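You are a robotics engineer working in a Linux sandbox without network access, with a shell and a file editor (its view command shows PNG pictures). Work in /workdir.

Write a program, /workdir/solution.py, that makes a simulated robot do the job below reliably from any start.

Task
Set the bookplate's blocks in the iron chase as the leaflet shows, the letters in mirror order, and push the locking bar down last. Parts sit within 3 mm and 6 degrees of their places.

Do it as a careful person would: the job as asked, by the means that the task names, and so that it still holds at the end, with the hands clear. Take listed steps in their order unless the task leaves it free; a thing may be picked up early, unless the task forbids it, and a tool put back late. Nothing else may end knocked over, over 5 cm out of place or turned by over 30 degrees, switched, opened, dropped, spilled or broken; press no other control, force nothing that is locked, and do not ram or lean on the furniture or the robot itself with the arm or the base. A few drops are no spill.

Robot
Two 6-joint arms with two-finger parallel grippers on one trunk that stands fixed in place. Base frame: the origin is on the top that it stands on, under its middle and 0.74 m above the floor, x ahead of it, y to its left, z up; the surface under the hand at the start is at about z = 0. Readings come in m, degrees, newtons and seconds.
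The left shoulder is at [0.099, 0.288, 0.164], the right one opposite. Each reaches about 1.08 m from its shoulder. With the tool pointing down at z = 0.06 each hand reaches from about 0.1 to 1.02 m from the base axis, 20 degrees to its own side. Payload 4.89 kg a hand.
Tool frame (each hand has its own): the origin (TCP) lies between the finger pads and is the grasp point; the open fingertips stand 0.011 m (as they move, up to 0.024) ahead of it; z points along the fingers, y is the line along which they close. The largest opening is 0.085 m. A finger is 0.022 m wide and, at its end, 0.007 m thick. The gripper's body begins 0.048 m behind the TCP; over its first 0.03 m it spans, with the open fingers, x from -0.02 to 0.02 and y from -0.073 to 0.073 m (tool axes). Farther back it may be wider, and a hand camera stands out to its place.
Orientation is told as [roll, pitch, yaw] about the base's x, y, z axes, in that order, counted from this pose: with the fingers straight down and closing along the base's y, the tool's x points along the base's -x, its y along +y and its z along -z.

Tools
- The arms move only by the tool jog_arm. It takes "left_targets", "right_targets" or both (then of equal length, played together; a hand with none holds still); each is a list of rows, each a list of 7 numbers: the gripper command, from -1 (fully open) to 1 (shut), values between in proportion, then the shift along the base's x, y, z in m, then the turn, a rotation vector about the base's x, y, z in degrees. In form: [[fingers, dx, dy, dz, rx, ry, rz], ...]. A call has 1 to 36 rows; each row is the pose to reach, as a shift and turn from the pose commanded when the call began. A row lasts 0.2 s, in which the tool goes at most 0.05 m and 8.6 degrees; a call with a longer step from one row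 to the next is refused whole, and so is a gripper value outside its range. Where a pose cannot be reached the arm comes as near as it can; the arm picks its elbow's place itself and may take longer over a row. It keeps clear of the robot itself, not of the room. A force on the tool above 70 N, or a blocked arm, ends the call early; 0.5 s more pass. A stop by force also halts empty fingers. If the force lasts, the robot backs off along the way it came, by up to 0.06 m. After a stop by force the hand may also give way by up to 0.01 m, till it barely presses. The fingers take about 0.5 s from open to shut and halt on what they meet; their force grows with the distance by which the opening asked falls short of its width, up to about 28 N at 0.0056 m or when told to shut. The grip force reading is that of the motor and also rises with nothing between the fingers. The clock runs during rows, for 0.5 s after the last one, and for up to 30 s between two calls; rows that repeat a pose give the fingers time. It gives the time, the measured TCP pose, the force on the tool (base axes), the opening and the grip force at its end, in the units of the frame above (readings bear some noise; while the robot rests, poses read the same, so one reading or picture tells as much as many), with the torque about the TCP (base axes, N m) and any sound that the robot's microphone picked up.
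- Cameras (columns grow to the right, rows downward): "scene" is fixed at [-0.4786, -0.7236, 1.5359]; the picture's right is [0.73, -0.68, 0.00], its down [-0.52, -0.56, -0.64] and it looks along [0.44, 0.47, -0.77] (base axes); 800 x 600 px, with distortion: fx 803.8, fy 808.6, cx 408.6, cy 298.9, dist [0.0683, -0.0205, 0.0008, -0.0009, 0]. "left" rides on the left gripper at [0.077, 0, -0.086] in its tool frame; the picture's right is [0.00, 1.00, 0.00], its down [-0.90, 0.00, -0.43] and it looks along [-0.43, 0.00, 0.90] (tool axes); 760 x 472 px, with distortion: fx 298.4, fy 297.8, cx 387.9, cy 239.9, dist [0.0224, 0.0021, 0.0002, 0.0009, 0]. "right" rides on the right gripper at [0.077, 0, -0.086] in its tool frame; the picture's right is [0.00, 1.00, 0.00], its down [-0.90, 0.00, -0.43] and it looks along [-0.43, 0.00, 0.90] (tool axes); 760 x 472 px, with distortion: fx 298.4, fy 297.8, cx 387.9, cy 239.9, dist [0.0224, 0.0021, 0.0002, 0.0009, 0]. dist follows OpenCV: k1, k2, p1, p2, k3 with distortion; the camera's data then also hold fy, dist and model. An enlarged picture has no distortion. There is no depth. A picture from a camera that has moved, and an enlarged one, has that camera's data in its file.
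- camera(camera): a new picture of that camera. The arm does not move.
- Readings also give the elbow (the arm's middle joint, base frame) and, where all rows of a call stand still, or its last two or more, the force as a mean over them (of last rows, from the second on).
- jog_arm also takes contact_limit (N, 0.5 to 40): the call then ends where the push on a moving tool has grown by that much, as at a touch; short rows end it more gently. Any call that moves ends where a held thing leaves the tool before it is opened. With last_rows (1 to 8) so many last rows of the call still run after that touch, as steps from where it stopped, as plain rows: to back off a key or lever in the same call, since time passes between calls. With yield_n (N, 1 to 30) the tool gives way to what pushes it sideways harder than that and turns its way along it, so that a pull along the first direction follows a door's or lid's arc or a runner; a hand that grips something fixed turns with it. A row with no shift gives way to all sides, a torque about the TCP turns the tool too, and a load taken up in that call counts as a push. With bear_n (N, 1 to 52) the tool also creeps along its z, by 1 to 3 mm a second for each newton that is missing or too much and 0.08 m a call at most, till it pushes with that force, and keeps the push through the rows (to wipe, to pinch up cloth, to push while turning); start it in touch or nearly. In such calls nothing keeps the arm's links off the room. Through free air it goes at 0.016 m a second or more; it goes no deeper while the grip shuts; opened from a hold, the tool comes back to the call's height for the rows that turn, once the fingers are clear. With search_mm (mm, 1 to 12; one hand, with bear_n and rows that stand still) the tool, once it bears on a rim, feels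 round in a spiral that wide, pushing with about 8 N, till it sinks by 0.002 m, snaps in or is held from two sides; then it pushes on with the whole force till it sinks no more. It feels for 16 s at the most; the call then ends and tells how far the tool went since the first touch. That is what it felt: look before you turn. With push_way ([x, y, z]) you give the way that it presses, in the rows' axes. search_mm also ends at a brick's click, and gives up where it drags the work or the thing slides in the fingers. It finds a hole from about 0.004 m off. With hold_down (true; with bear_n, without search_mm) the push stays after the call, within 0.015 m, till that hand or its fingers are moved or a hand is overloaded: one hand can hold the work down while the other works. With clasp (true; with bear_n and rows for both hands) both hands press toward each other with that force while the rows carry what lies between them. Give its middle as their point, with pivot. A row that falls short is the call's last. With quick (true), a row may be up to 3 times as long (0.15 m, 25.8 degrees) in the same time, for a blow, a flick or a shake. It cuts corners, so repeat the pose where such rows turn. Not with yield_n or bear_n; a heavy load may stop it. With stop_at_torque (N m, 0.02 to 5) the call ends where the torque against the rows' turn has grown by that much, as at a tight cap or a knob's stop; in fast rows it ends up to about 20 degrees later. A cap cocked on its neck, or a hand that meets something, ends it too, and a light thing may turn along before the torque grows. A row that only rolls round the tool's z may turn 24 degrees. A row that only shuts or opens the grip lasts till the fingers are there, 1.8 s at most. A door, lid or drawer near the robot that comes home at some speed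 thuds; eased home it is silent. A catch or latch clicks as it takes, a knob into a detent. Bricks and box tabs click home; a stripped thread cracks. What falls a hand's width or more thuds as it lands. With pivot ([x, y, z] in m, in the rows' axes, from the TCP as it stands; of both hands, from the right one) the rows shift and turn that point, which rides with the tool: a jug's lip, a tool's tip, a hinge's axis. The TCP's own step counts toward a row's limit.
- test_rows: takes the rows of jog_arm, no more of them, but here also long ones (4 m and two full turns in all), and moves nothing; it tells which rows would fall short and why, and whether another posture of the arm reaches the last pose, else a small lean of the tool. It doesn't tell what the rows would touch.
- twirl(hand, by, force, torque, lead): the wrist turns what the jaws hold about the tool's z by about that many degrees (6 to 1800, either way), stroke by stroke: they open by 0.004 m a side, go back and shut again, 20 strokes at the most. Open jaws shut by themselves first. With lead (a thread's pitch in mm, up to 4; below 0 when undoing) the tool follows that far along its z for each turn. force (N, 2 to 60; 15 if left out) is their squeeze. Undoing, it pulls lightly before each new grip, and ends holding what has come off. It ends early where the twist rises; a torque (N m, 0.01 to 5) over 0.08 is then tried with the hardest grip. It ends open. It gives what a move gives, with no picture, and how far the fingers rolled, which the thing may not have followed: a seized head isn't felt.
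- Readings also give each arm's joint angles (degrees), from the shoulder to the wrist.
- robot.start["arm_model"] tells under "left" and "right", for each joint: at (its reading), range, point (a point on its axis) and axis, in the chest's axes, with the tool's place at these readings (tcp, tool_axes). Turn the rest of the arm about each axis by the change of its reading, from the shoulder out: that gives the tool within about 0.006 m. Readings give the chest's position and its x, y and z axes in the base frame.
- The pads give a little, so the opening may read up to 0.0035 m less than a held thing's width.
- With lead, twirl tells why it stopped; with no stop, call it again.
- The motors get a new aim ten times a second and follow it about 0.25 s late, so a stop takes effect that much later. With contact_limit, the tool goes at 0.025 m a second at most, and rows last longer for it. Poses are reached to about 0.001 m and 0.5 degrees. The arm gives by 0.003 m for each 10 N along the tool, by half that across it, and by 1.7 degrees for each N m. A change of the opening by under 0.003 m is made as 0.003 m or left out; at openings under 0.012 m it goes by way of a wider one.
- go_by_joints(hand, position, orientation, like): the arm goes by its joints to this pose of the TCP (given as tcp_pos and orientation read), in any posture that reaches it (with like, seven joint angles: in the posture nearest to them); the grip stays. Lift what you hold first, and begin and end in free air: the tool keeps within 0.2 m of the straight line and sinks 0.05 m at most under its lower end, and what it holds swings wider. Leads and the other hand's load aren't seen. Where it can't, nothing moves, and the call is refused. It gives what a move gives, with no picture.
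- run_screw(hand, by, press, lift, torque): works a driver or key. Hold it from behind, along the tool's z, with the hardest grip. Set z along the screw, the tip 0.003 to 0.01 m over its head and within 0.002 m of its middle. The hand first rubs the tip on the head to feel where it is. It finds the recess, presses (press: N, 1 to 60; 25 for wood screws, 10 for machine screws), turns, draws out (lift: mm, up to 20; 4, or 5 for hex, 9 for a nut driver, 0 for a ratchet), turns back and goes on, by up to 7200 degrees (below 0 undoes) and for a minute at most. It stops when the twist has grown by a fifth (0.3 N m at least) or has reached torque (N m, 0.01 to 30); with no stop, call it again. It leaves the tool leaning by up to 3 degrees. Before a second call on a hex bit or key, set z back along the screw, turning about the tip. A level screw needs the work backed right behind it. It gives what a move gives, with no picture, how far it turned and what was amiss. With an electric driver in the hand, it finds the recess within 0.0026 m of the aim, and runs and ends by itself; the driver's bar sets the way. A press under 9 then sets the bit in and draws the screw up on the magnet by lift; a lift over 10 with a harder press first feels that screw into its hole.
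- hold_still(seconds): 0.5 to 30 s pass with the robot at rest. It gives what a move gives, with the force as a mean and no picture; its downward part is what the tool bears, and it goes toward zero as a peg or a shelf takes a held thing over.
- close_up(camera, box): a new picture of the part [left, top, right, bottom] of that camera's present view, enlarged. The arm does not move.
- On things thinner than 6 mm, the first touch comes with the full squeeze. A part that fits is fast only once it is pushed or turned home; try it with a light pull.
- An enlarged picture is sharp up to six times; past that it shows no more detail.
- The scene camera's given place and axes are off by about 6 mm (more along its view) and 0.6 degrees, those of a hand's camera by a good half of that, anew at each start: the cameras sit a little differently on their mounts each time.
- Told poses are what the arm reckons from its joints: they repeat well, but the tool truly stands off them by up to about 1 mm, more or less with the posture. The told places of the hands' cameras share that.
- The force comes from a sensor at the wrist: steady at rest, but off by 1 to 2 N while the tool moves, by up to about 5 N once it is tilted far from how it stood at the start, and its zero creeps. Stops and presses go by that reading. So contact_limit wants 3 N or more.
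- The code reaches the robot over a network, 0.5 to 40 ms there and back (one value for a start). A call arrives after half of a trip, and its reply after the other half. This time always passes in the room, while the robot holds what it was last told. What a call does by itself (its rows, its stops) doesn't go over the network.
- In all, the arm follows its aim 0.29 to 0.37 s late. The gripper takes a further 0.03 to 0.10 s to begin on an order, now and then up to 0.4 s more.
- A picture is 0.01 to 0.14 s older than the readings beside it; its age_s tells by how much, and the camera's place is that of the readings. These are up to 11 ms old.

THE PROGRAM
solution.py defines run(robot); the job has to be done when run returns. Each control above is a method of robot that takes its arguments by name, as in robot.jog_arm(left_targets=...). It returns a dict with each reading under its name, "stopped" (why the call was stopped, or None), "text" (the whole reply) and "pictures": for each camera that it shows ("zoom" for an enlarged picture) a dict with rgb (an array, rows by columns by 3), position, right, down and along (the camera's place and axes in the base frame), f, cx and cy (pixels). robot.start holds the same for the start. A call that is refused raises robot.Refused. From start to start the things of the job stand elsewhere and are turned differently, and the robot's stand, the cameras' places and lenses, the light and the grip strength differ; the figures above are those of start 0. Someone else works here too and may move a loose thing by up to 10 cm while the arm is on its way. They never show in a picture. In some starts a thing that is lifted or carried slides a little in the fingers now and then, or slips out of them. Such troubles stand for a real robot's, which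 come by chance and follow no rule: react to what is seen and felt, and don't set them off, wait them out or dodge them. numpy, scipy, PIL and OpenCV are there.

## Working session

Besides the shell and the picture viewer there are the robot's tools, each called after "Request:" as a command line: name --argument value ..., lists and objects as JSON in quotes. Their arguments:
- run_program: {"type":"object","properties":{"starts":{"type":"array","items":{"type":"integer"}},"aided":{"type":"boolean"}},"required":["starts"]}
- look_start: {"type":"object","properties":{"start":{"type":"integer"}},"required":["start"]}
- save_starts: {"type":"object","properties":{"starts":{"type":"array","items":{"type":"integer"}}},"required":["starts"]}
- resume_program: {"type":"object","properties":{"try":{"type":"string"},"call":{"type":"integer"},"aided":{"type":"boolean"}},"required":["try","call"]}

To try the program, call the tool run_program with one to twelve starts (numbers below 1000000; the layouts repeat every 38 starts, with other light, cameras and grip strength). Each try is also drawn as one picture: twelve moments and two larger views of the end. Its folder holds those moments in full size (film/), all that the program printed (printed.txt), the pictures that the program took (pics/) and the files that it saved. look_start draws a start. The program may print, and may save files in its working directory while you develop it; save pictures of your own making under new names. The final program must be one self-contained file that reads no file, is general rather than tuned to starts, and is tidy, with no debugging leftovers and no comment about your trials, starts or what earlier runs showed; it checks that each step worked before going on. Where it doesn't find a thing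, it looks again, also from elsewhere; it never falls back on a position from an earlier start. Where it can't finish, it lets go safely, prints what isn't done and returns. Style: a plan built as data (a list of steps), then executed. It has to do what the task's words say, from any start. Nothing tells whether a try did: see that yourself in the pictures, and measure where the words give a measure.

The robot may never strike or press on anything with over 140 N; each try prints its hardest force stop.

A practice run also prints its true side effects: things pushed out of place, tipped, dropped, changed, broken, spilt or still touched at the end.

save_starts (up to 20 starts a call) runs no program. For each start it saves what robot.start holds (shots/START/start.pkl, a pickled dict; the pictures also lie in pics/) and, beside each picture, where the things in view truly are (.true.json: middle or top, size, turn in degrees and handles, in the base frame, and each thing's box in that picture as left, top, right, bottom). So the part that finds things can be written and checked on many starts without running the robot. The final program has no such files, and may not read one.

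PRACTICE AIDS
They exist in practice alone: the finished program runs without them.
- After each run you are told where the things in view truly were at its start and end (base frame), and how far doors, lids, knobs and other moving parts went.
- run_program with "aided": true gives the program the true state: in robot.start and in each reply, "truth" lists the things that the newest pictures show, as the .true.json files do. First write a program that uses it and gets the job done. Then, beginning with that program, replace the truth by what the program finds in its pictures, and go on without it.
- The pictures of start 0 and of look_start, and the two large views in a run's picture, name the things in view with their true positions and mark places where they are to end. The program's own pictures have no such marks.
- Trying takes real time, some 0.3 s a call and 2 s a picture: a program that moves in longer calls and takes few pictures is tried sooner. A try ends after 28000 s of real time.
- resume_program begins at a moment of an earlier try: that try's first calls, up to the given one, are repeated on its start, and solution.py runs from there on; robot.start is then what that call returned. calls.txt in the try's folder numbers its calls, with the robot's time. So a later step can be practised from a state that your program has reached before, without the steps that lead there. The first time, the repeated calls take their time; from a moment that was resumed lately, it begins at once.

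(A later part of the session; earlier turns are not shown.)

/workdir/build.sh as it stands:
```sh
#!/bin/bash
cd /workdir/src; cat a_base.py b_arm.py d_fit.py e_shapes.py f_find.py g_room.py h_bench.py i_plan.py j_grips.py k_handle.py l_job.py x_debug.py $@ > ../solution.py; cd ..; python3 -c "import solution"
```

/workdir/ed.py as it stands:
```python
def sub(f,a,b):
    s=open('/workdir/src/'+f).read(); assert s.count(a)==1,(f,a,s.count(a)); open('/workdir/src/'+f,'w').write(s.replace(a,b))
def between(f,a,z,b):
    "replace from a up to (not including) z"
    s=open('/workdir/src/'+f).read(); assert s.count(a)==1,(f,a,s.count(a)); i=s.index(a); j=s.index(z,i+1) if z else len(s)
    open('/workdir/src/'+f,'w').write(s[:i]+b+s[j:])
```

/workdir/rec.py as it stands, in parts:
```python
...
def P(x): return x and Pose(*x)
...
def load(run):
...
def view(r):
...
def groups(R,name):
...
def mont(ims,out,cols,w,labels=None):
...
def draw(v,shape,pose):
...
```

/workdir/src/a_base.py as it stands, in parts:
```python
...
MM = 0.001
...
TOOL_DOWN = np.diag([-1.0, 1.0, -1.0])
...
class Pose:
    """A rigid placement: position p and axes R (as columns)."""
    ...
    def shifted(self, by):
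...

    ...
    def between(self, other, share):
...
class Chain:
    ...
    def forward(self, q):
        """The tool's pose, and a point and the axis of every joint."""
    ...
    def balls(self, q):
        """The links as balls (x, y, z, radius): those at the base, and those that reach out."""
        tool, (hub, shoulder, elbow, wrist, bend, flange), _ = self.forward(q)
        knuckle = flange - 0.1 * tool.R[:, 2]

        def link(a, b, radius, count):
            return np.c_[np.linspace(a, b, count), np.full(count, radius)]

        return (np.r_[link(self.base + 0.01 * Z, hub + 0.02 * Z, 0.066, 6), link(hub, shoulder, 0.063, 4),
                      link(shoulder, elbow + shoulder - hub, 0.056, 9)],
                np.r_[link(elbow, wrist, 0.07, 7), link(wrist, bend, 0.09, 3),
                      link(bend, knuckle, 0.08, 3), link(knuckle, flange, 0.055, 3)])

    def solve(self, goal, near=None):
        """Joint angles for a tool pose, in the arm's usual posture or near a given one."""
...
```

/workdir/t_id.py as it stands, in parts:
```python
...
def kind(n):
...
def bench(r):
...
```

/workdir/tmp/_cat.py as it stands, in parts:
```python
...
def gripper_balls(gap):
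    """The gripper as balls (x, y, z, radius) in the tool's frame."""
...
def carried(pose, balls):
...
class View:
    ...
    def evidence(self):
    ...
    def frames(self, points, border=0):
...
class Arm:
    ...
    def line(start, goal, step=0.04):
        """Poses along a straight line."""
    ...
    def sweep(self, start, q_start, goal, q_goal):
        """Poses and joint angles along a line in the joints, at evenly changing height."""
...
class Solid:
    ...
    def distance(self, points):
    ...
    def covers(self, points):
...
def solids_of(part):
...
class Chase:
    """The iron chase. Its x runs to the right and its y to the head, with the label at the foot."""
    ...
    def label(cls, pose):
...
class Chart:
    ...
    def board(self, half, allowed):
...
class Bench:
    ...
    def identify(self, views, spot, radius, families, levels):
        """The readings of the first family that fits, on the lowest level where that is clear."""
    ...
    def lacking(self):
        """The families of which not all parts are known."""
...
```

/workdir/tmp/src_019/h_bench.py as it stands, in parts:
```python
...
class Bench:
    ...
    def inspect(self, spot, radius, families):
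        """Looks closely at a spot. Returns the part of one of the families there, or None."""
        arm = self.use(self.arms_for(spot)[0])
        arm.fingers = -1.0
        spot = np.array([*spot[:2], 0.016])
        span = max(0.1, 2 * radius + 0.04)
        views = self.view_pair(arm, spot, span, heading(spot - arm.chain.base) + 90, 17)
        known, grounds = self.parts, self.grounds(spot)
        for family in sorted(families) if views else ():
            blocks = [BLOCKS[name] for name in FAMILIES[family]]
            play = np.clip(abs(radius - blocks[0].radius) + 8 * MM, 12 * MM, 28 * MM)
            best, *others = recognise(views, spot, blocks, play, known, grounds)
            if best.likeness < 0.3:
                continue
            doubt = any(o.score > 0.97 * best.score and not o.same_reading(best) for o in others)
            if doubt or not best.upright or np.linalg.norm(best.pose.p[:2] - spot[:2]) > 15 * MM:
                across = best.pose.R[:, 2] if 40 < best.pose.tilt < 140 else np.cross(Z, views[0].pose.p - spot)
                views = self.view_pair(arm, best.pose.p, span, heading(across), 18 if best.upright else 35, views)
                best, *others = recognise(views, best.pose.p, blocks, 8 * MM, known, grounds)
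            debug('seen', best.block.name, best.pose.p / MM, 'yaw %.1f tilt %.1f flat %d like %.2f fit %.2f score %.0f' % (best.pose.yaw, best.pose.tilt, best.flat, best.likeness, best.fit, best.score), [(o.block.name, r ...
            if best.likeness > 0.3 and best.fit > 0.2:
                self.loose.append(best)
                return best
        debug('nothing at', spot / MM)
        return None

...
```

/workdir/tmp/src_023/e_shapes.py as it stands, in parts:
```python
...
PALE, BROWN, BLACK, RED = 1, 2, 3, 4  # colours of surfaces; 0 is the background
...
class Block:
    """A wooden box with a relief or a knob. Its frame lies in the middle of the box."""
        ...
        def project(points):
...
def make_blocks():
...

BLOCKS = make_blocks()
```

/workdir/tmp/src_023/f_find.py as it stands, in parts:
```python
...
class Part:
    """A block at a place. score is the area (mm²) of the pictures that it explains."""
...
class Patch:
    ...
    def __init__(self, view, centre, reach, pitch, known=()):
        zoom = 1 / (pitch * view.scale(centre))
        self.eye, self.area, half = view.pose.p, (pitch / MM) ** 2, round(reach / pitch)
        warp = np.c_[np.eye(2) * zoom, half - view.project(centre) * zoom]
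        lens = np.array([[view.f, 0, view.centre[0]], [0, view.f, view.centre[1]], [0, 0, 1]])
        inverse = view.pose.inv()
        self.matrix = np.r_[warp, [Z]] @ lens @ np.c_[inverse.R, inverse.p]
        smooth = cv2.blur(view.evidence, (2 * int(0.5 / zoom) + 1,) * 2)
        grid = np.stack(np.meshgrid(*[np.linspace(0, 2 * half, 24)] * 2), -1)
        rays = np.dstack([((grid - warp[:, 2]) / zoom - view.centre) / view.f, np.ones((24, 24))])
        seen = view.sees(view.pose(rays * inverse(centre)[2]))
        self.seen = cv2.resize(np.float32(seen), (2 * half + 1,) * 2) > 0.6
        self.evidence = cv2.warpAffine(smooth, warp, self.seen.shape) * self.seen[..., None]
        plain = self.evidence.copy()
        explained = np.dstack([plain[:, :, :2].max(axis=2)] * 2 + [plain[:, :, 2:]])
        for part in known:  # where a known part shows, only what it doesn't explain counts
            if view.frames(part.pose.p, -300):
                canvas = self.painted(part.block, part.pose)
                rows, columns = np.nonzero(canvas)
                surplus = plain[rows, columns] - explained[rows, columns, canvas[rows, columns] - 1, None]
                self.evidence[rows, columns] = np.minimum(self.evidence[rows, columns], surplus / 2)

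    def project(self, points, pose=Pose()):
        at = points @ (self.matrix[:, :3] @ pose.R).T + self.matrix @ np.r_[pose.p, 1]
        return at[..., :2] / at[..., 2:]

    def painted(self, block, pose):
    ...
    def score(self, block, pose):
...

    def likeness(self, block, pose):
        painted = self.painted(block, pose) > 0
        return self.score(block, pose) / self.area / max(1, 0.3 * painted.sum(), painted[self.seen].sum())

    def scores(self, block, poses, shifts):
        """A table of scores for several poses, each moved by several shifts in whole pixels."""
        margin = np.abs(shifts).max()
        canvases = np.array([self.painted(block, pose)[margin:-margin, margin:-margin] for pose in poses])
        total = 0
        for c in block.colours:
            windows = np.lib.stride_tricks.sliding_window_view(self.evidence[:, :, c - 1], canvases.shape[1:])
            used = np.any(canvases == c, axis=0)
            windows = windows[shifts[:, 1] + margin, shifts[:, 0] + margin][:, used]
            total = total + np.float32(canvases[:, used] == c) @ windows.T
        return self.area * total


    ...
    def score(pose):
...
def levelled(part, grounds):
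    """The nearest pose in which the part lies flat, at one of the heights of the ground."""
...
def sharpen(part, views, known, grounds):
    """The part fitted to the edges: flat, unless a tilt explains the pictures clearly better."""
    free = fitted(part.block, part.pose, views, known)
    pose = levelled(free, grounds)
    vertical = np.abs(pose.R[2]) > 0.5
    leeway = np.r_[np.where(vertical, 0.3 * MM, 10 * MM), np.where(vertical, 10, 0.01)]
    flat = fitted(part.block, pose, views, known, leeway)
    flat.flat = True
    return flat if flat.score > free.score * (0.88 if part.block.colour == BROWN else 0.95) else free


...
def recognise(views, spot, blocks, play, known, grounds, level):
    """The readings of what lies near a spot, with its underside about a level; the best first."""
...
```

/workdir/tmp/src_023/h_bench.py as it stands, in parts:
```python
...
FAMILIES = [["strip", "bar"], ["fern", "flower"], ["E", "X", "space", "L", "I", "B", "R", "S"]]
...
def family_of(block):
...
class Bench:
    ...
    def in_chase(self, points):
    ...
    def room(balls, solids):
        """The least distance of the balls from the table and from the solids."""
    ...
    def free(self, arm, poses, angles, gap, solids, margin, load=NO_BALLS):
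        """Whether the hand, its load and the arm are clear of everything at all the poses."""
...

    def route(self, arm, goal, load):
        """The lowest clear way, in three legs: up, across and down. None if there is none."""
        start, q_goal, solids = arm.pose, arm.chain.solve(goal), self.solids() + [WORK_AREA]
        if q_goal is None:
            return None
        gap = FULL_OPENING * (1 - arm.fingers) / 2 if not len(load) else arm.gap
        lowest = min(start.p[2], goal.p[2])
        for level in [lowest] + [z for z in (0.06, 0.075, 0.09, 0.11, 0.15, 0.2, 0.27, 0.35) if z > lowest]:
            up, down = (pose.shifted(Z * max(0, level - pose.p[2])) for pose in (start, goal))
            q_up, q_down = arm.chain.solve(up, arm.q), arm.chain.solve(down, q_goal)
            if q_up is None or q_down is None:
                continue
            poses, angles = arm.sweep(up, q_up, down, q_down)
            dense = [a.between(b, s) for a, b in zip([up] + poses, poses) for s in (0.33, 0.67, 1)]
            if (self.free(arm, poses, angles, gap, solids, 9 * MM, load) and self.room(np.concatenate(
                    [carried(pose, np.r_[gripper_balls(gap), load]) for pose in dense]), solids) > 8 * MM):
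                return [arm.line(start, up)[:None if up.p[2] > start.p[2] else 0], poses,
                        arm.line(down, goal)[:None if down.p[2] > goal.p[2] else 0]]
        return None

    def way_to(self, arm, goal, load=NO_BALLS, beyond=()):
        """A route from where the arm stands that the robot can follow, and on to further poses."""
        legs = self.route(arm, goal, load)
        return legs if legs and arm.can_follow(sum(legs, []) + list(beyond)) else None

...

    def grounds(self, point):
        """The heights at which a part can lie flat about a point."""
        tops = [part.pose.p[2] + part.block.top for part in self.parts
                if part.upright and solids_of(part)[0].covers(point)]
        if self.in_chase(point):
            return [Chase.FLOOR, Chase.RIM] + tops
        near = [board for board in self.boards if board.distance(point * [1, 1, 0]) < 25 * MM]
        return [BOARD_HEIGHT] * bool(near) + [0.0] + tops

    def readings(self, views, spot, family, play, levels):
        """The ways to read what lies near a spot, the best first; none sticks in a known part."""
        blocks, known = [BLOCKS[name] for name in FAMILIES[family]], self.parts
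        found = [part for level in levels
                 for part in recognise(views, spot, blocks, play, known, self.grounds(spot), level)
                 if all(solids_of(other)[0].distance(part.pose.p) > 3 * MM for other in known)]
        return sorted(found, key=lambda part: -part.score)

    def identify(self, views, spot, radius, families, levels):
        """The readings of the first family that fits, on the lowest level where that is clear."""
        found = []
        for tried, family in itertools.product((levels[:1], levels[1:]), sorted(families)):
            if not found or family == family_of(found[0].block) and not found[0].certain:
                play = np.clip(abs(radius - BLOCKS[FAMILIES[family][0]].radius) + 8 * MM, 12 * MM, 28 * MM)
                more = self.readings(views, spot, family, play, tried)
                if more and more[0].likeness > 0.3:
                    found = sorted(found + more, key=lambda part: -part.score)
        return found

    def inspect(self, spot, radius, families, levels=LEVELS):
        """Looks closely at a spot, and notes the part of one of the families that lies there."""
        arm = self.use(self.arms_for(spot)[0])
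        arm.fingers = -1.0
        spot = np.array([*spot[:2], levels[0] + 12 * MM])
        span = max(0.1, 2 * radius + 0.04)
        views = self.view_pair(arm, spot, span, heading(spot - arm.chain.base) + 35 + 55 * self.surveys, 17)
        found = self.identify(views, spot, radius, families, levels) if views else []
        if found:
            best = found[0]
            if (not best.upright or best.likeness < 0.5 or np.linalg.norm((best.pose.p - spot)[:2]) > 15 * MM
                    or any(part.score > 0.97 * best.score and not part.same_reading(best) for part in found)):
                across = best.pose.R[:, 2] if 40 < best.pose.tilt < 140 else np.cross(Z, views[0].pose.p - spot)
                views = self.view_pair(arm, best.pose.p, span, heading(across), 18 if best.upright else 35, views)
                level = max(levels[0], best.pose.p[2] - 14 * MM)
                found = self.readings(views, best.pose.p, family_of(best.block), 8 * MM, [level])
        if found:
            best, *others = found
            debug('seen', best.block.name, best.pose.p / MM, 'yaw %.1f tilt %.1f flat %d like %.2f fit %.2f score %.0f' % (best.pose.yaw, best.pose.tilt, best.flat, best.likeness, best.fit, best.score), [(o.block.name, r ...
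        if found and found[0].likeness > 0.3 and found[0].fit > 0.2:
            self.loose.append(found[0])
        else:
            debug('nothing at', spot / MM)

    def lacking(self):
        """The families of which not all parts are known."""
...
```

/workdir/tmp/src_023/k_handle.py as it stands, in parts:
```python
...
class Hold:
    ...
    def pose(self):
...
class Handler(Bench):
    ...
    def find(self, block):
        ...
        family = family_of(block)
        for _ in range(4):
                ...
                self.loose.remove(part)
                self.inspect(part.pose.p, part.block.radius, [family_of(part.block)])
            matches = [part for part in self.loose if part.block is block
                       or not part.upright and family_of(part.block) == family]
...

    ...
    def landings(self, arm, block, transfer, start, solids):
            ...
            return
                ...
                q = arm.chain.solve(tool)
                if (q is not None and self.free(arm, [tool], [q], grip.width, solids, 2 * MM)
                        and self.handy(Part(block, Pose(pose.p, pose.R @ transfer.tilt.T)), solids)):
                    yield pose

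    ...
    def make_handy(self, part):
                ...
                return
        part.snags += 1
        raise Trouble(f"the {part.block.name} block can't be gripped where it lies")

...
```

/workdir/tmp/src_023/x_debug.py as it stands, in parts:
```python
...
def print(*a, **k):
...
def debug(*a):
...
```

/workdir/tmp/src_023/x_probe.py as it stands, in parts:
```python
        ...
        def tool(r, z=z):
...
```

View /workdir/tmp/m.png

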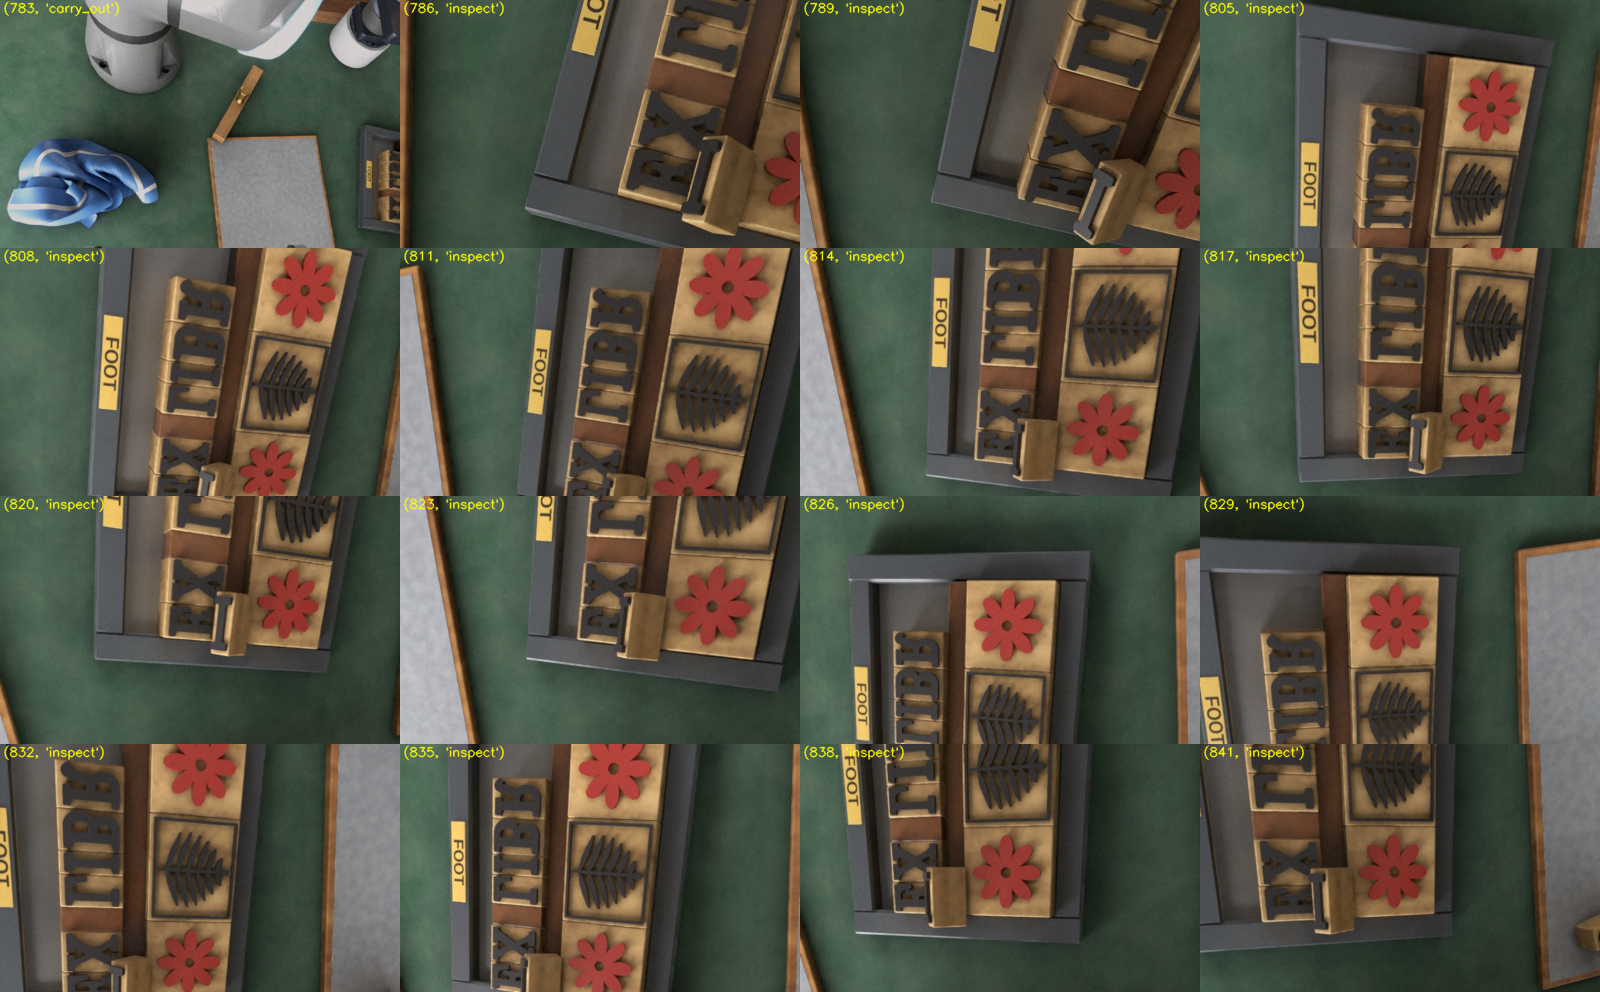

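```bash
cd /workdir && python - <<'E'
from ed import *
sub('a_base.py','link(bend, knuckle, 0.08, 3)','link(bend, knuckle, 0.075, 3)')
between('h_bench.py','    def route(self, arm, goal, load):','    def way_to','''    def hop(self, arm, start, q_start, goal, q_goal, load):
        """The lowest clear way, in three legs: up, across and down. None if there is none."""
        solids, lowest = self.solids() + [WORK_AREA], min(start.p[2], goal.p[2])
        gap = FULL_OPENING * (1 - arm.fingers) / 2 if not len(load) else arm.gap
        for level in [lowest] + [z for z in (0.06, 0.075, 0.09, 0.11, 0.15, 0.2, 0.27, 0.35) if z > lowest]:
            up, down = (pose.shifted(Z * max(0, level - pose.p[2])) for pose in (start, goal))
            q_up, q_down = arm.chain.solve(up, q_start), arm.chain.solve(down, q_goal)
            if q_up is None or q_down is None:
                continue
            poses, angles = arm.sweep(up, q_up, down, q_down)
            dense = [a.between(b, s) for a, b in zip([up] + poses, poses) for s in (0.33, 0.67, 1)]
            if (self.free(arm, poses, angles, gap, solids, 9 * MM, load) and self.room(np.concatenate(
                    [carried(pose, np.r_[gripper_balls(gap), load]) for pose in dense]), solids) > 8 * MM):
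                return [arm.line(start, up)[:None if up.p[2] > start.p[2] else 0], poses,
                        arm.line(down, goal)[:None if down.p[2] > goal.p[2] else 0]]
        return None

    def route(self, arm, goal, load):
        """A clear way to a pose: direct, or else by way of the middle of the table. None if there is none."""
        q_goal = arm.chain.solve(goal)
        if q_goal is None:
            return None
        legs = self.hop(arm, arm.pose, arm.q, goal, q_goal, load)
        if legs:
            return legs
        q_hub = arm.chain.solve(Pose([0.3, arm.sign * 0.1, 0.2], TOOL_DOWN))
        q_hub[5] = (arm.q[5] + q_goal[5]) / 2
        hub = arm.chain.forward(q_hub)[0]
        there = self.hop(arm, arm.pose, arm.q, hub, q_hub, load)
        onward = there and self.hop(arm, hub, q_hub, goal, q_goal, load)
        return onward and there + onward

''')
between('h_bench.py','    def grounds(self, point):','    def identify','''    def grounds(self, point):
        """The heights at which a part can lie flat with its middle over a point."""
        tops = [part.pose.p[2] + part.block.top for part in self.parts
                if part.upright and solids_of(part)[0].covers(point)]
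        if self.in_chase(point):
            return [Chase.FLOOR, Chase.RIM] + tops
        apart = min([board.distance(point * [1, 1, 0]) for board in self.boards], default=0)
        return [BOARD_HEIGHT] * int(apart < 15 * MM) + [0.0] * int(apart > -7 * MM) + tops

    def readings(self, views, spot, family, play, levels):
        """The ways to read what lies near a spot, the best first; none sticks in a known part."""
        blocks, known = [BLOCKS[name] for name in FAMILIES[family]], self.parts
        found = [part for level in levels
                 for part in recognise(views, spot, blocks, play, known, self.grounds, level)
                 if all(solids_of(other)[0].distance(part.pose.p) > 3 * MM for other in known)]
        return sorted(found, key=lambda part: -part.score)

''')
sub('f_find.py','''    pose = levelled(free, grounds)
''','''    pose = levelled(free, grounds(free.pose.p))
''')
sub('h_bench.py','''            self.loose.append(found[0])
        else:
            debug('nothing at', spot / MM)
''','''            self.loose.append(found[0])
            return found[0]
        debug('nothing at', spot / MM)
        return None
''')
sub('k_handle.py','''                self.inspect(part.pose.p, part.block.radius, [family_of(part.block)])
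''','''                seen = self.inspect(part.pose.p, part.block.radius, [family_of(part.block)])
                if seen:
                    seen.snags = part.snags
''')
sub('k_handle.py','''        part.snags += 1
''','''        part.snags, part.score = part.snags + 1, 0.0
''')
sub('k_handle.py','''                if (q is not None and self.free(arm, [tool], [q], grip.width, solids, 2 * MM)
''','''                if (q is not None and arm.chain.solve(tool.shifted(Z * 0.2), q) is not None
                        and self.free(arm, [tool], [q], grip.width, solids, 2 * MM)
''')
E
(timeout 560 python t_mock.py 0 $(seq 0 18) > tmp/mockA.txt 2>&1 &) ; timeout 560 python t_mock.py 0 $(seq 19 37) > tmp/mockB.txt 2>&1; sleep 25; f() { cat $@ | sed 's/ calls.*cpu [0-9]*//' | cut -c1-200; }; diff <(f tmp/mockA0.txt tmp/mockB0.txt) <(f tmp/mockA.txt tmp/mockB.txt) | grep '^>'
```

```text
> 3 15/14 shifts X left lean 9  left 0  ;  [ 2.64266051 -3.002723    8.5       ] ; rightings bar left lean 15  left 0 
> 6 15/14 rightings B left lean 15  left 9  ;  [4.59956413 6.54553357 9.        ]
>    advance > advance > find > survey [('right', [0.395, -0.38, 0.287], [-17.0, -2.0, 99.0, 61.0, 90.0, -18.0])]
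> Trying again: the chase is not to be seen
>   EXC survey
> 18 11/13 shifts E left lean 0 [-1. -0. -0.] left 0  ; rightings E left lean 30  left 0  ; rightings B left lean 30  left 0 
> 26 15/14 shifts R left lean 0 [1. 0. 0.] left 0  ; rightings R left lean 30  left 0  ;  [ 2.56882715 -3.06612574  8.5       ]
> 31 15/14 rightings E left lean 15  left 9  ; rightings R left lean 15  left 9 
> 33 15/13 rightings E right lean 30  left 0  ; rightings I left lean 30  left 0 
```

```bash
cd /workdir && cat src/d_fit.py && python - <<'E'
from rec import *
R=load('023_start17'); r=[r for r in R if r['n']==823][0]
for t in r['truth']: print(t)
E
```

```text
# ----------------------------------------------------------------------------------------------
# Fitting models to the edges in pictures
# ----------------------------------------------------------------------------------------------

WARM = np.array([1.0, 0.0, -1.0])    # wood against felt, board or iron
YELLOW = np.array([0.0, 1.0, -1.0])  # wood against black, red or glinting ink
GREY = np.array([0.8, -1.6, 0.8])    # iron against green felt


@dataclass
class Edges:
    """Points on a model's edges. Its tint falls when one steps off an edge along `out`."""
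    points: np.ndarray
    along: np.ndarray
    out: np.ndarray
    tint: np.ndarray

    @staticmethod
    def between(starts, ends, outs, tint, spacing, margin=0.0):
        """Evenly spaced points on straight edges."""
        starts, ends = np.reshape(starts, (-1, 3)), np.reshape(ends, (-1, 3))
        lengths = np.linalg.norm(ends - starts, axis=1)
        counts = np.maximum(1, np.round((lengths - 2 * margin) / spacing)).astype(int)
        which = np.repeat(np.arange(len(counts)), counts)
        shares = (np.arange(len(which)) - (np.cumsum(counts) - counts)[which] + 0.5) / counts[which]
        along = ((ends - starts) / lengths[:, None])[which]
        run = margin + shares * (lengths[which] - 2 * margin)
        return Edges(starts[which] + along * run[:, None], along,
                     np.reshape(outs, (-1, 3))[which], np.tile(tint, (len(which), 1)))

    def __add__(self, other):
        return Edges(*(np.r_[a, b] for a, b in zip(vars(self).values(), vars(other).values())))

    def __getitem__(self, which):
        return Edges(*(a[which] for a in vars(self).values()))


@dataclass
class Match:
    """Where a model's edge points were found in one view."""
    view: View
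    points: np.ndarray
    normals: np.ndarray
    found: np.ndarray
    weights: np.ndarray

    def misses(self, pose):
        return np.sum((self.view.project(pose(self.points)) - self.found) * self.normals, axis=1)


def match_edges(view, shape, pose, reach):
    """Searches the picture across each edge point, up to reach (m) to either side."""
    edges = shape.edges(pose.inv()(view.pose.p))
    edges = edges[view.sees(pose(edges.points), 4)]
    if not len(edges.points):
        return None
    at = view.project(pose(edges.points))
    along = view.project(pose(edges.points + edges.along * 1e-4)) - at
    along /= np.linalg.norm(along, axis=1, keepdims=True) + 1e-9
    normals = along[:, ::-1] * [1, -1]
    outward = view.project(pose(edges.points + edges.out * 1e-4)) - at
    normals *= np.sign(np.sum(normals * outward, axis=1, keepdims=True))

    scale = view.scale(pose.p)
    pixels = max(2.0, reach * scale)
    step = max(0.5, pixels / 16)
    across = np.arange(-math.ceil(pixels / step) - 4, math.ceil(pixels / step) + 5) * step
    colours = 0
    for slide in np.linspace(-0.4, 0.4, 5) * shape.spacing * scale:
        grid = np.float32((at + along * slide)[:, None] + normals[:, None] * across[:, None])
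        colours = colours + cv2.remap(view.rgb, grid, None, cv2.INTER_LINEAR,
                                      borderMode=cv2.BORDER_REPLICATE) / 5
    tint = np.einsum("nmc,nc->nm", colours, edges.tint)
    light = colours.sum(axis=2) + 30
    hue_fall = -ndimage.gaussian_filter1d(tint / light, 1.6, axis=1, order=1, mode="nearest")
    fall = hue_fall if pixels > 3 else -ndimage.gaussian_filter1d(tint, 1.6, axis=1, order=1,
                                                                  mode="nearest")
    favour = np.exp(-0.5 * (across / pixels) ** 2) * (np.abs(across) <= pixels + step)
    rows, best = np.arange(len(at)), np.clip((fall * favour).argmax(axis=1), 1, len(across) - 2)
    before, peak, after = (fall[rows, best + k] for k in (-1, 0, 1))
    fine = np.clip(0.5 * (after - before) / np.maximum(2 * peak - before - after, 1e-9), -1, 1)
    strength = np.clip((hue_fall[rows, best] - 0.002) / 0.008, 0, 1)
    weights = strength * (peak >= np.maximum(before, after) * 0.97)
    return Match(view, edges.points, normals, at + normals * (across[best] + fine * step)[:, None],
                 weights)


def solve_step(misses, weights, count, prior, tolerance):
    """One robust Gauss-Newton step. misses(step) and prior(step) give residuals."""
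    probes = np.eye(count) * 1e-6
    base, held = misses(np.zeros(count)), prior(np.zeros(count))
    slope = np.array([misses(probe) - base for probe in probes]).T / 1e-6
    pull = np.array([prior(probe) - held for probe in probes]).T / 1e-6
    step = np.zeros(count)
    for _ in range(5):
        trust = weights / (1 + ((base + slope @ step) / tolerance) ** 2) ** 2 / tolerance ** 2
        step = -np.linalg.solve(slope.T @ (slope * trust[:, None]) + pull.T @ pull,
                                slope.T @ (base * trust) + pull.T @ held)
    return step


FREE = (5 * MM, 5 * MM, 5 * MM, 10, 10, 10)
FLAT = (20 * MM, 20 * MM, 0.3 * MM, 0.01, 0.01, 20)


def fit_pose(shape, pose, views, reaches, leeway=FREE):
    """Refines a pose by the edges. Returns it with the share of edge points that agree.

    leeway tells how far it is expected to be off along and about its own axes (m, degrees).
    """
    first, leeway = pose, np.r_[leeway[:3], np.radians(leeway[3:])]
    matches = []
    for reach in reaches:
        matches = [m for m in (match_edges(v, shape, pose, reach) for v in views) if m]
        if not matches:
            return pose, 0.0

        def misses(step):
            moved = pose.nudged(step)
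            return np.concatenate([m.misses(moved) for m in matches])

        def prior(step):
            off = first.inv() @ pose.nudged(step)
            return np.r_[off.p, rotvec(off.R)] / leeway

        tolerance = max(1.2, 0.6 * reach * views[0].scale(pose.p))
        weights = np.concatenate([m.weights for m in matches])
        pose = pose.nudged(solve_step(misses, weights, 6, prior, tolerance))
    near = [(np.abs(m.misses(pose)) < max(1.0, 0.4 * MM * m.view.scale(pose.p)))
            & (m.weights > 0.2) for m in matches]
    return pose, float(np.concatenate(near).mean())
{'name': 'iron chase', 'centre': [0.283, 0.05, 0.009], 'size': [0.19, 0.153, 0.017], 'yaw': -10.0, 'tilt': 0, 'foot_top_z': [0.0, 0.017]}
{'name': 'letter e block', 'centre': [0.348, 0.016, 0.018], 'size': [0.019, 0.034, 0.023], 'yaw': -10.0, 'tilt': 0, 'foot_top_z': [0.006, 0.029]}
{'name': 'letter x block', 'centre': [0.327, 0.019, 0.018], 'size': [0.024, 0.034, 0.023], 'yaw': -10.0, 'tilt': 0, 'foot_top_z': [0.006, 0.029]}
{'name': 'blank space block', 'centre': [0.309, 0.023, 0.016], 'size': [0.014, 0.034, 0.02], 'yaw': 170.0, 'tilt': 0, 'foot_top_z': [0.006, 0.026]}
{'name': 'letter l block', 'centre': [0.293, 0.025, 0.018], 'size': [0.018, 0.034, 0.023], 'yaw': -10.0, 'tilt': 0, 'foot_top_z': [0.006, 0.029]}
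{'name': 'letter i block', 'centre': [0.279, 0.028, 0.018], 'size': [0.012, 0.034, 0.023], 'yaw': 170.0, 'tilt': 0, 'foot_top_z': [0.006, 0.029]}
{'name': 'letter b block', 'centre': [0.263, 0.031, 0.018], 'size': [0.02, 0.034, 0.023], 'yaw': -10.0, 'tilt': 0, 'foot_top_z': [0.006, 0.029]}
{'name': 'letter r block', 'centre': [0.242, 0.034, 0.018], 'size': [0.022, 0.034, 0.023], 'yaw': -10.0, 'tilt': 0, 'foot_top_z': [0.006, 0.029]}
{'name': 'letter i block', 'centre': [0.35, 0.036, 0.032], 'size': [0.012, 0.034, 0.023], 'yaw': 80.0, 'tilt': 51, 'foot_top_z': [0.02, 0.044]}
{'name': 'letter s block', 'centre': [0.411, 0.226, 0.02], 'size': [0.016, 0.034, 0.023], 'yaw': 11.0, 'tilt': 0, 'foot_top_z': [0.008, 0.031]}
{'name': 'fern block', 'centre': [0.289, 0.084, 0.018], 'size': [0.058, 0.052, 0.023], 'yaw': -10.0, 'tilt': 0, 'foot_top_z': [0.006, 0.029]}
{'name': 'flower block', 'centre': [0.342, 0.075, 0.018], 'size': [0.049, 0.052, 0.023], 'yaw': 170.0, 'tilt': 0, 'foot_top_z': [0.006, 0.029]}
{'name': 'flower block', 'centre': [0.236, 0.093, 0.018], 'size': [0.049, 0.052, 0.023], 'yaw': -10.0, 'tilt': 0, 'foot_top_z': [0.006, 0.029]}
{'name': 'spacing strip', 'centre': [0.283, 0.051, 0.013], 'size': [0.157, 0.014, 0.014], 'yaw': -10.0, 'tilt': 0, 'foot_top_z': [0.006, 0.02]}
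{'name': 'locking bar', 'centre': [0.146, -0.25, 0.024], 'size': [0.157, 0.02, 0.04], 'yaw': -31.0, 'tilt': 4, 'foot_top_z': [0.0, 0.049]}
{'name': 'bookplate leaflet', 'centre': [0.589, 0.072, 0.133], 'size': [0.42, 0.193, 0.265], 'yaw': -90.0, 'tilt': 0, 'foot_top_z': [0.0, 0.265]}
```

```bash
cd /workdir && W=160 ./lg 023_start19 975 1500 | grep -v "nothing at" | head -50; echo; W=160 ./lg 023_start22 790 1400 | grep -v "nothing at" | head -50
```

```text
 980 1762 SABOTAGE I [61.4  5.   0. ]
Trying again: sabotage
 998 1793 survey chase 0.78 [340.   42.5   0. ] 125 2 boards 1 cloths
1020 1835 seen I [392.7  79.1  22.9] yaw 35.4 tilt 41.9 flat 0 like 0.25 fit 0.15 score 191 [('I', 180, 143)] 4
1033 1859 seen I [320.   96.5  35.2] yaw 115.6 tilt 90.0 flat 1 like 0.27 fit 0.21 score 258 [('L', 97, 254)] 4
1091 1995 chase [0.  0.3 1.1] 0.03 fit 0.97
1091 1995   proof False E [0. 1. 0. 0.] like 0.18
1097 2000 chase [-0.   0.   1.3] 0.02 fit 0.97
1097 2000   proof False E [-0.  1.  0.  0.] like 0.09
The E block is not in its place.
1109 2015 seen B [315.2 117.6   9.2] yaw -52.5 tilt 52.8 flat 0 like 0.36 fit 0.10 score 364 [('E', 55, 361)] 4
1121 2033 seen S [319.1  96.7  35.3] yaw 15.5 tilt 99.7 flat 0 like 0.36 fit 0.24 score 314 [('S', 100, 299)] 4
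1180 2165 restage shifts R left lean 0 [0. 0. 1.] left 0 askew False
1182 2176 hover R [0.  0.4 0.4] [0.5 0.7 0. ] fit 0.59 like 0.94/0.62
1184 2180 gripped R gap 33.8 of 34.0 [-0.4  0.2  1. ]
1191 2198 put down R [220. -40.  10.] True [-0.3 -0.5  0.4]
1199 2204 chase [-0.6  0.   1.1] 0.01 fit 0.95
1210 2230 seen R [219.8 -40.6  10.5] yaw 170.0 tilt 0.0 flat 1 like 0.75 fit 0.64 score 865 [('B', 0, 652)] 2
1215 2250 restage shifts B left lean 0 [0. 0. 1.] left 0 askew False
1217 2254 hover B [-1.1  0.2 -0. ] [0.  0.1 0.1] fit 0.09 like 0.76/0.70
Trying again: the B block no longer lies where it did
1234 2283 survey chase 0.73 [342.5  42.5   0. ] 124 2 boards 1 cloths
1250 2317 seen B [371.4  38.6  16.7] yaw 125.9 tilt 0.0 flat 1 like 0.75 fit 0.54 score 829 [('E', 0, 635)] 2
1300 2417 seen I [390.9  82.1  26.2] yaw -147.4 tilt 29.5 flat 0 like 0.19 fit 0.15 score 151 [('I', 173, 110)] 4
1352 2544 chase [ 0.8 -0.1  1.1] -0.02 fit 0.94
1353 2544 restage shifts B left lean 0 [0. 0. 1.] left 0 askew False
1355 2547 hover B [-0.1  0.3 -0.5] [ 0.1 -0.  -0.1] fit 0.42 like 0.29/0.75
Trying again: the B block no longer lies where it did
1372 2572 survey chase 0.80 [342.5  42.5   0. ] 125 2 boards 1 cloths
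1388 2610 seen B [371.3  38.7  17. ] yaw 125.6 tilt 0.0 flat 1 like 0.74 fit 0.48 score 790 [('R', 4, 616)] 2
1438 2712 seen S [392.5  76.4  23.1] yaw -148.7 tilt 49.3 flat 0 like 0.20 fit 0.08 score 196 [('S', 54, 163)] 4
1490 2837 chase [-0.2 -0.1  1.2] 0.01 fit 0.96
1491 2837 restage shifts B left lean 0 [0. 0. 1.] left 0 askew False
1494 2845 hover B [-0.   0.2  0.4] [0.6 0.4 0.3] fit 0.56 like 0.93/0.74
1496 2850 gripped B gap 33.8 of 34.0 [-0.6  0.6  6.9]

 791 1237 gripped I gap 33.9 of 34.0 [ 0.3  0.7 -0.3]
 796 1244 SABOTAGE I [61.4  5.   0. ]
Trying again: sabotage
 813 1274 survey chase 0.75 [270.  55.   0.] -91 2 boards 1 cloths
 889 1437 chase [-0.3  0.1  0.8] 0.01 fit 0.82
 905 1461 survey chase 0.77 [270.  55.   0.] -91 2 boards 1 cloths
 995 1664 survey chase 0.74 [267.5  55.    0. ] -91 2 boards 1 cloths
1055 1791 seen I [275.6  -7.4  40.6] yaw 89.3 tilt 1.4 flat 0 like 0.26 fit 0.39 score 183 [('L', 6, 40)] 4
1091 1876 survey chase 0.74 [267.5  55.    0. ] -91 2 boards 1 cloths
1129 1956 seen I [275.3  -7.7  40.2] yaw 89.4 tilt 1.0 flat 0 like 0.26 fit 0.36 score 177 [('L', 15, 52)] 4
1187 2083 survey chase 0.77 [267.5  55.    0. ] -91 2 boards 1 cloths
Trying again: the I block is not to be found
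1278 2288 survey chase 0.74 [267.5  55.    0. ] -91 2 boards 1 cloths
1358 2474 chase [ 0.1 -0.2  0.7] -0.02 fit 0.90
1374 2503 survey chase 0.75 [270.  55.   0.] -91 2 boards 1 cloths
```

```bash
cd /workdir && cat > t_st.py <<'E'
"stacked-search test on aided runs"
from rec import *
import time
from multiprocessing import Pool
from t_id import kind, bench
def one(job):
    run,gi=job
    R=RUNS.get(run) or RUNS.setdefault(run,load(run))
    g=groups(R,'inspect')[gi]; r=g[0]; B=bench(r); known=B.parts
    T=[t for t in r['truth'] if kind(t['name'])]
    cen=lambda p:p.pose(Z*(p.block.top-p.block.half[2])/2)
    I=[t for t in T if not any(np.linalg.norm(cen(p)-t['centre'])<6*MM for p in known)]
    I=[t for t in I if np.linalg.norm((np.array(t['centre'])-r['target'])[:2])<0.04]
    vs=[view(x) for x in g]; stacked=r['target'][2]>0.03
    radius=(r['span']-0.04)/2 if r['span']>0.101 else 0.025; t0=time.process_time()
    levels=LEVELS[:0:-1] if stacked else LEVELS
    rs=B.identify(vs[:2],r['target'],radius,B.lacking(),levels)
    if len(vs)>2 and rs: rs=B.readings(vs,rs[0].pose.p,family_of(rs[0].block),8*MM,[max(levels[0],rs[0].pose.p[2]-14*MM)])
    head='%s %d %s nv %d truth %s'%(run[4:],r['n'],'S' if stacked else ' ',len(vs),[(kind(t['name']),t['tilt'],round(t['centre'][2]/MM),round(np.linalg.norm((np.array(t['centre'])-r['target'])[:2])/MM)) for t in I])
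    if not rs: return bool(I),head+' -> none',None
    b=rs[0]; e=min([np.linalg.norm(cen(b)-t['centre'])/MM for t in I],default=99)
    return True,head+' -> %s tilt %.0f z %.0f err %.1f like %.2f fit %.2f score %.0f cpu %.0f'%(b.block.name,b.pose.tilt,cen(b)[2]/MM,e,b.likeness,b.fit,b.score,time.process_time()-t0),[draw(v,b.block,b.pose) for v in vs[:2]]
RUNS={}
if __name__=='__main__':
    jobs=[]
    for a in sys.argv[1:]:
        run,lo,hi=(a.split(':')+[0,99999])[:3] if ':' not in a else a.split(':')
        R=load(run)
        for gi,g in enumerate(groups(R,'inspect')):
            r=g[0]
            if int(lo)<=r['n']<=int(hi) and np.all(np.abs(P(r['chase']).inv()(r['target'])[:2])<Chase.OUTER+0.01): jobs.append((run,gi))
    ims=[];lab=[];n=0
    for show,text,im in Pool(2).imap(one,jobs,2):
        n+=1
        if show: print(text,flush=True)
        if im: ims+=im; lab+=[text[:14]]*len(im)
    print(n,'groups')
    if ims: mont(ims[:24],'tmp/m.png',4,400,lab)
E
time python t_st.py 023_start17:780:1040 023_start19:990:1125 023_start22:810:1130
```

```text
start17 796   nv 2 truth [('I', 51, 32, 21)] -> none
start17 820 S nv 2 truth [('I', 51, 32, 20)] -> none
start17 838 S nv 2 truth [('I', 51, 32, 39)] -> none
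start17 914 S nv 2 truth [('I', 51, 32, 20)] -> none
start17 932 S nv 2 truth [('I', 51, 32, 40)] -> none
start17 1014 S nv 2 truth [('I', 51, 32, 20)] -> none
start17 1032 S nv 2 truth [('I', 51, 32, 40)] -> none
start19 1011 S nv 2 truth [] -> I tilt 39 z 23 err 99.0 like 0.31 fit 0.29 score 228 cpu 10
start19 1017   nv 2 truth [] -> I tilt 34 z 10 err 99.0 like 0.31 fit 0.25 score 244 cpu 14
start19 1023 S nv 2 truth [('I', 90, 35, 29)] -> none
start19 1029 S nv 4 truth [('I', 90, 35, 2)] -> none
start19 1100   nv 4 truth [('E', 0, 18, 7), ('I', 90, 35, 22)] -> B tilt 55 z 10 err 11.1 like 0.36 fit 0.11 score 369 cpu 12
start19 1112 S nv 2 truth [] -> E tilt 90 z 46 err 99.0 like 0.38 fit 0.03 score 162 cpu 9
start19 1118 S nv 2 truth [('E', 0, 18, 15), ('I', 90, 35, 1)] -> I tilt 89 z 18 err 2.8 like 0.49 fit 0.23 score 464 cpu 9
start22 838 S nv 2 truth [('I', 0, 41, 32)] -> none
start22 860 S nv 2 truth [('I', 0, 41, 28)] -> none
start22 934 S nv 2 truth [('I', 0, 41, 31)] -> none
start22 956 S nv 2 truth [('I', 0, 41, 28)] -> none
start22 1024 S nv 2 truth [('I', 0, 41, 31)] -> none
start22 1046 S nv 4 truth [('I', 0, 41, 28)] -> I tilt 2 z 42 err 1.2 like 0.26 fit 0.38 score 182 cpu 14
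start22 1110 S nv 2 truth [] -> E tilt 38 z 36 err 99.0 like 0.35 fit 0.19 score 381 cpu 10
start22 1120 S nv 2 truth [('I', 0, 41, 31)] -> I tilt 3 z 41 err 1.6 like 0.30 fit 0.34 score 204 cpu 10
start22 1126 S nv 2 truth [('I', 0, 41, 1)] -> none
62 groups
real	5m8.225s
user	9m39.557s
sys	0m24.418s
```

View /workdir/tmp/m.png

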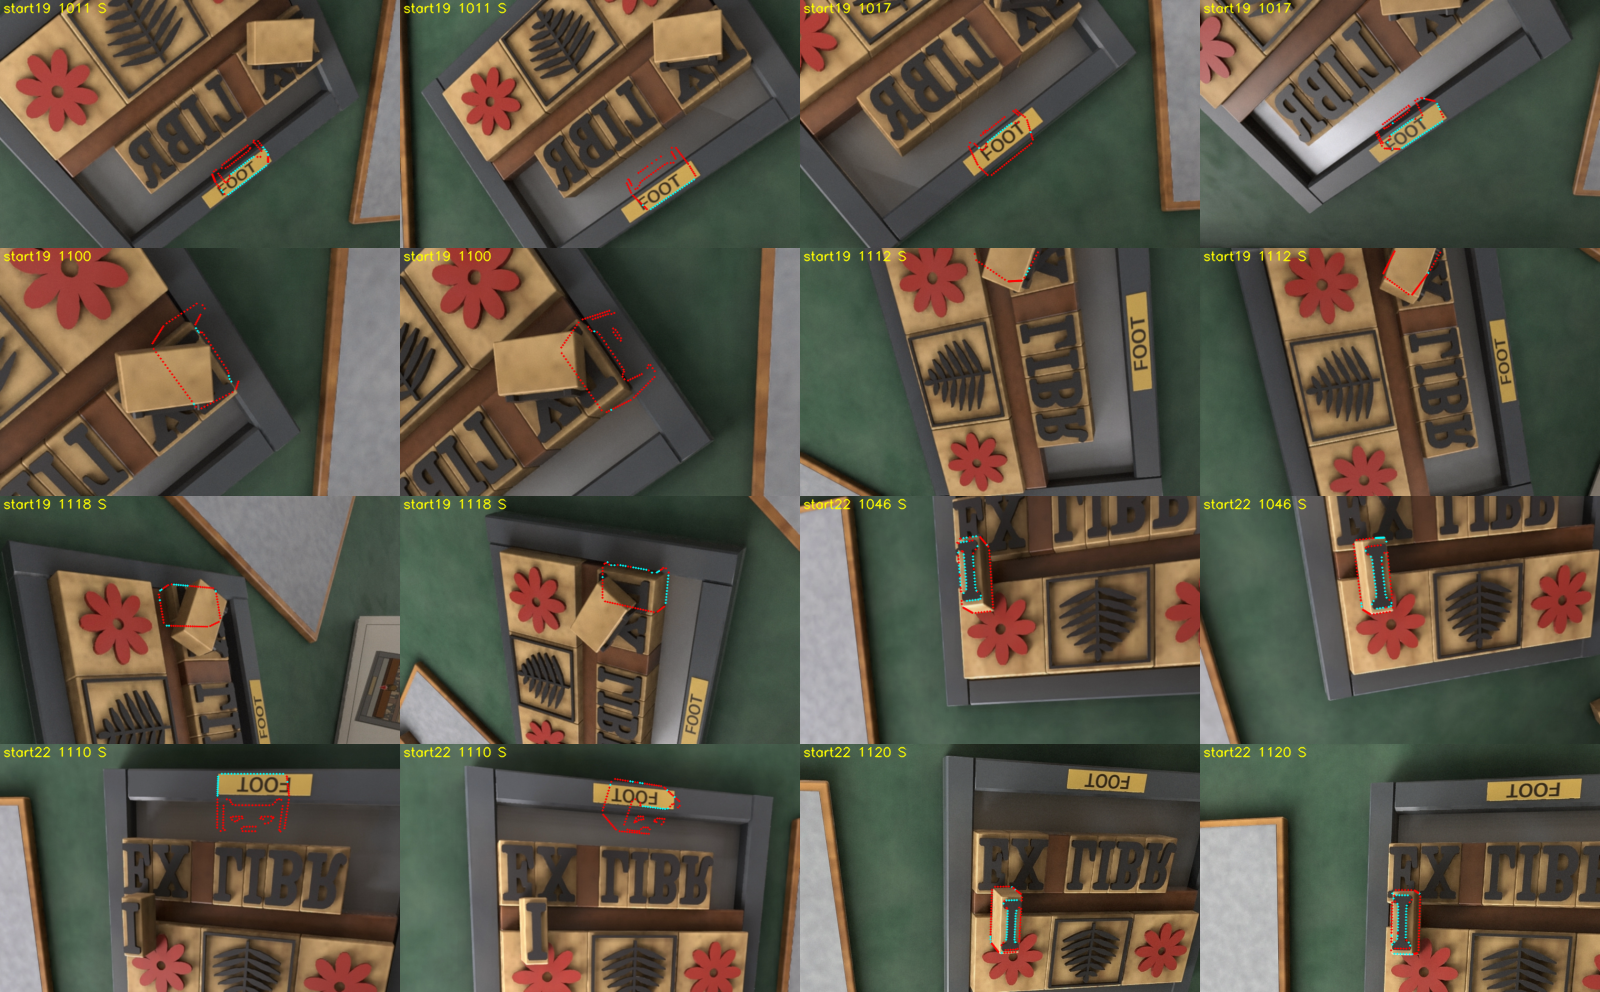

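```bash
cd /workdir && python - <<'E'
from ed import *
between('f_find.py','        plain = self.evidence.copy()','    def project(self, points, pose','''        self.telling = np.dstack([self.seen] * 4)  # where a colour would be news
        plain = self.evidence.copy()
        explained = np.dstack([plain[:, :, :2].max(axis=2), plain[:, :, 1:]])
        for part in known:  # where a known part shows, only what it doesn't explain counts
            if view.frames(part.pose.p, -300):
                canvas = self.painted(part.block, part.pose)
                rows, columns = np.nonzero(canvas)
                colours = canvas[rows, columns] - 1
                surplus = plain[rows, columns] - explained[rows, columns, colours, None]
                self.evidence[rows, columns] = np.minimum(self.evidence[rows, columns], surplus / 2)
                self.telling[rows, columns, colours] = False

''')
between('f_find.py','    def likeness(self, block, pose):','    def scores','''    def likeness(self, block, pose):
        canvas = self.painted(block, pose)
        telling = sum(self.telling[:, :, c - 1][canvas == c].sum() for c in block.colours)
        return self.score(block, pose) / self.area / max(1, 0.4 * np.count_nonzero(canvas), telling)

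''')
sub('e_shapes.py','''BLOCKS = make_blocks()
''','''BLOCKS = make_blocks()
LABEL = Block("label", (46, 12, 0.5), PALE)  # the brass plate on the chase's foot
''')
sub('h_bench.py','''        blocks, known = [BLOCKS[name] for name in FAMILIES[family]], self.parts
''','''        blocks = [BLOCKS[name] for name in FAMILIES[family]]
        known = self.parts + [Part(LABEL, Chase.label(self.chase).pose)]
''')
E
time python t_st.py 023_start17:780:940 023_start19:990:1095 023_start22:810:870 023_start22:1040:1130
```

```text
start17 796   nv 2 truth [('I', 51, 32, 21)] -> I tilt 90 z 37 err 11.8 like 0.57 fit 0.29 score 215 cpu 8
start17 814 S nv 2 truth [] -> I tilt 92 z 34 err 99.0 like 0.34 fit 0.16 score 198 cpu 9
start17 820 S nv 2 truth [('I', 51, 32, 20)] -> I tilt 51 z 33 err 1.4 like 0.59 fit 0.42 score 339 cpu 10
start17 838 S nv 2 truth [('I', 51, 32, 39)] -> X tilt 84 z 32 err 12.2 like 0.50 fit 0.14 score 227 cpu 9
start17 908 S nv 2 truth [] -> I tilt 150 z 31 err 99.0 like 0.56 fit 0.11 score 228 cpu 9
start17 914 S nv 2 truth [('I', 51, 32, 20)] -> I tilt 50 z 33 err 0.8 like 0.59 fit 0.39 score 367 cpu 10
start17 932 S nv 2 truth [('I', 51, 32, 40)] -> L tilt 180 z 25 err 7.8 like 0.62 fit 0.09 score 331 cpu 9
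start19 1011 S nv 2 truth [] -> I tilt 140 z 46 err 99.0 like 0.47 fit 0.04 score 185 cpu 10
start19 1023 S nv 2 truth [('I', 90, 35, 29)] -> L tilt 96 z 33 err 1.8 like 0.72 fit 0.20 score 407 cpu 10
start19 1029 S nv 4 truth [('I', 90, 35, 2)] -> I tilt 90 z 35 err 0.7 like 0.75 fit 0.25 score 346 cpu 9
start19 1062 S nv 2 truth [] -> X tilt 167 z 33 err 99.0 like 0.33 fit 0.07 score 176 cpu 10
start22 838 S nv 2 truth [('I', 0, 41, 32)] -> I tilt 3 z 42 err 1.6 like 0.56 fit 0.38 score 251 cpu 10
start22 860 S nv 2 truth [('I', 0, 41, 28)] -> I tilt 2 z 42 err 1.0 like 0.55 fit 0.38 score 237 cpu 9
start22 1046 S nv 4 truth [('I', 0, 41, 28)] -> I tilt 2 z 42 err 1.2 like 0.58 fit 0.38 score 237 cpu 14
start22 1120 S nv 2 truth [('I', 0, 41, 31)] -> I tilt 3 z 41 err 1.6 like 0.64 fit 0.34 score 278 cpu 9
start22 1126 S nv 2 truth [('I', 0, 41, 1)] -> I tilt 2 z 42 err 1.1 like 0.50 fit 0.35 score 205 cpu 10
39 groups
real	3m14.486s
user	6m4.635s
sys	0m15.504s
```

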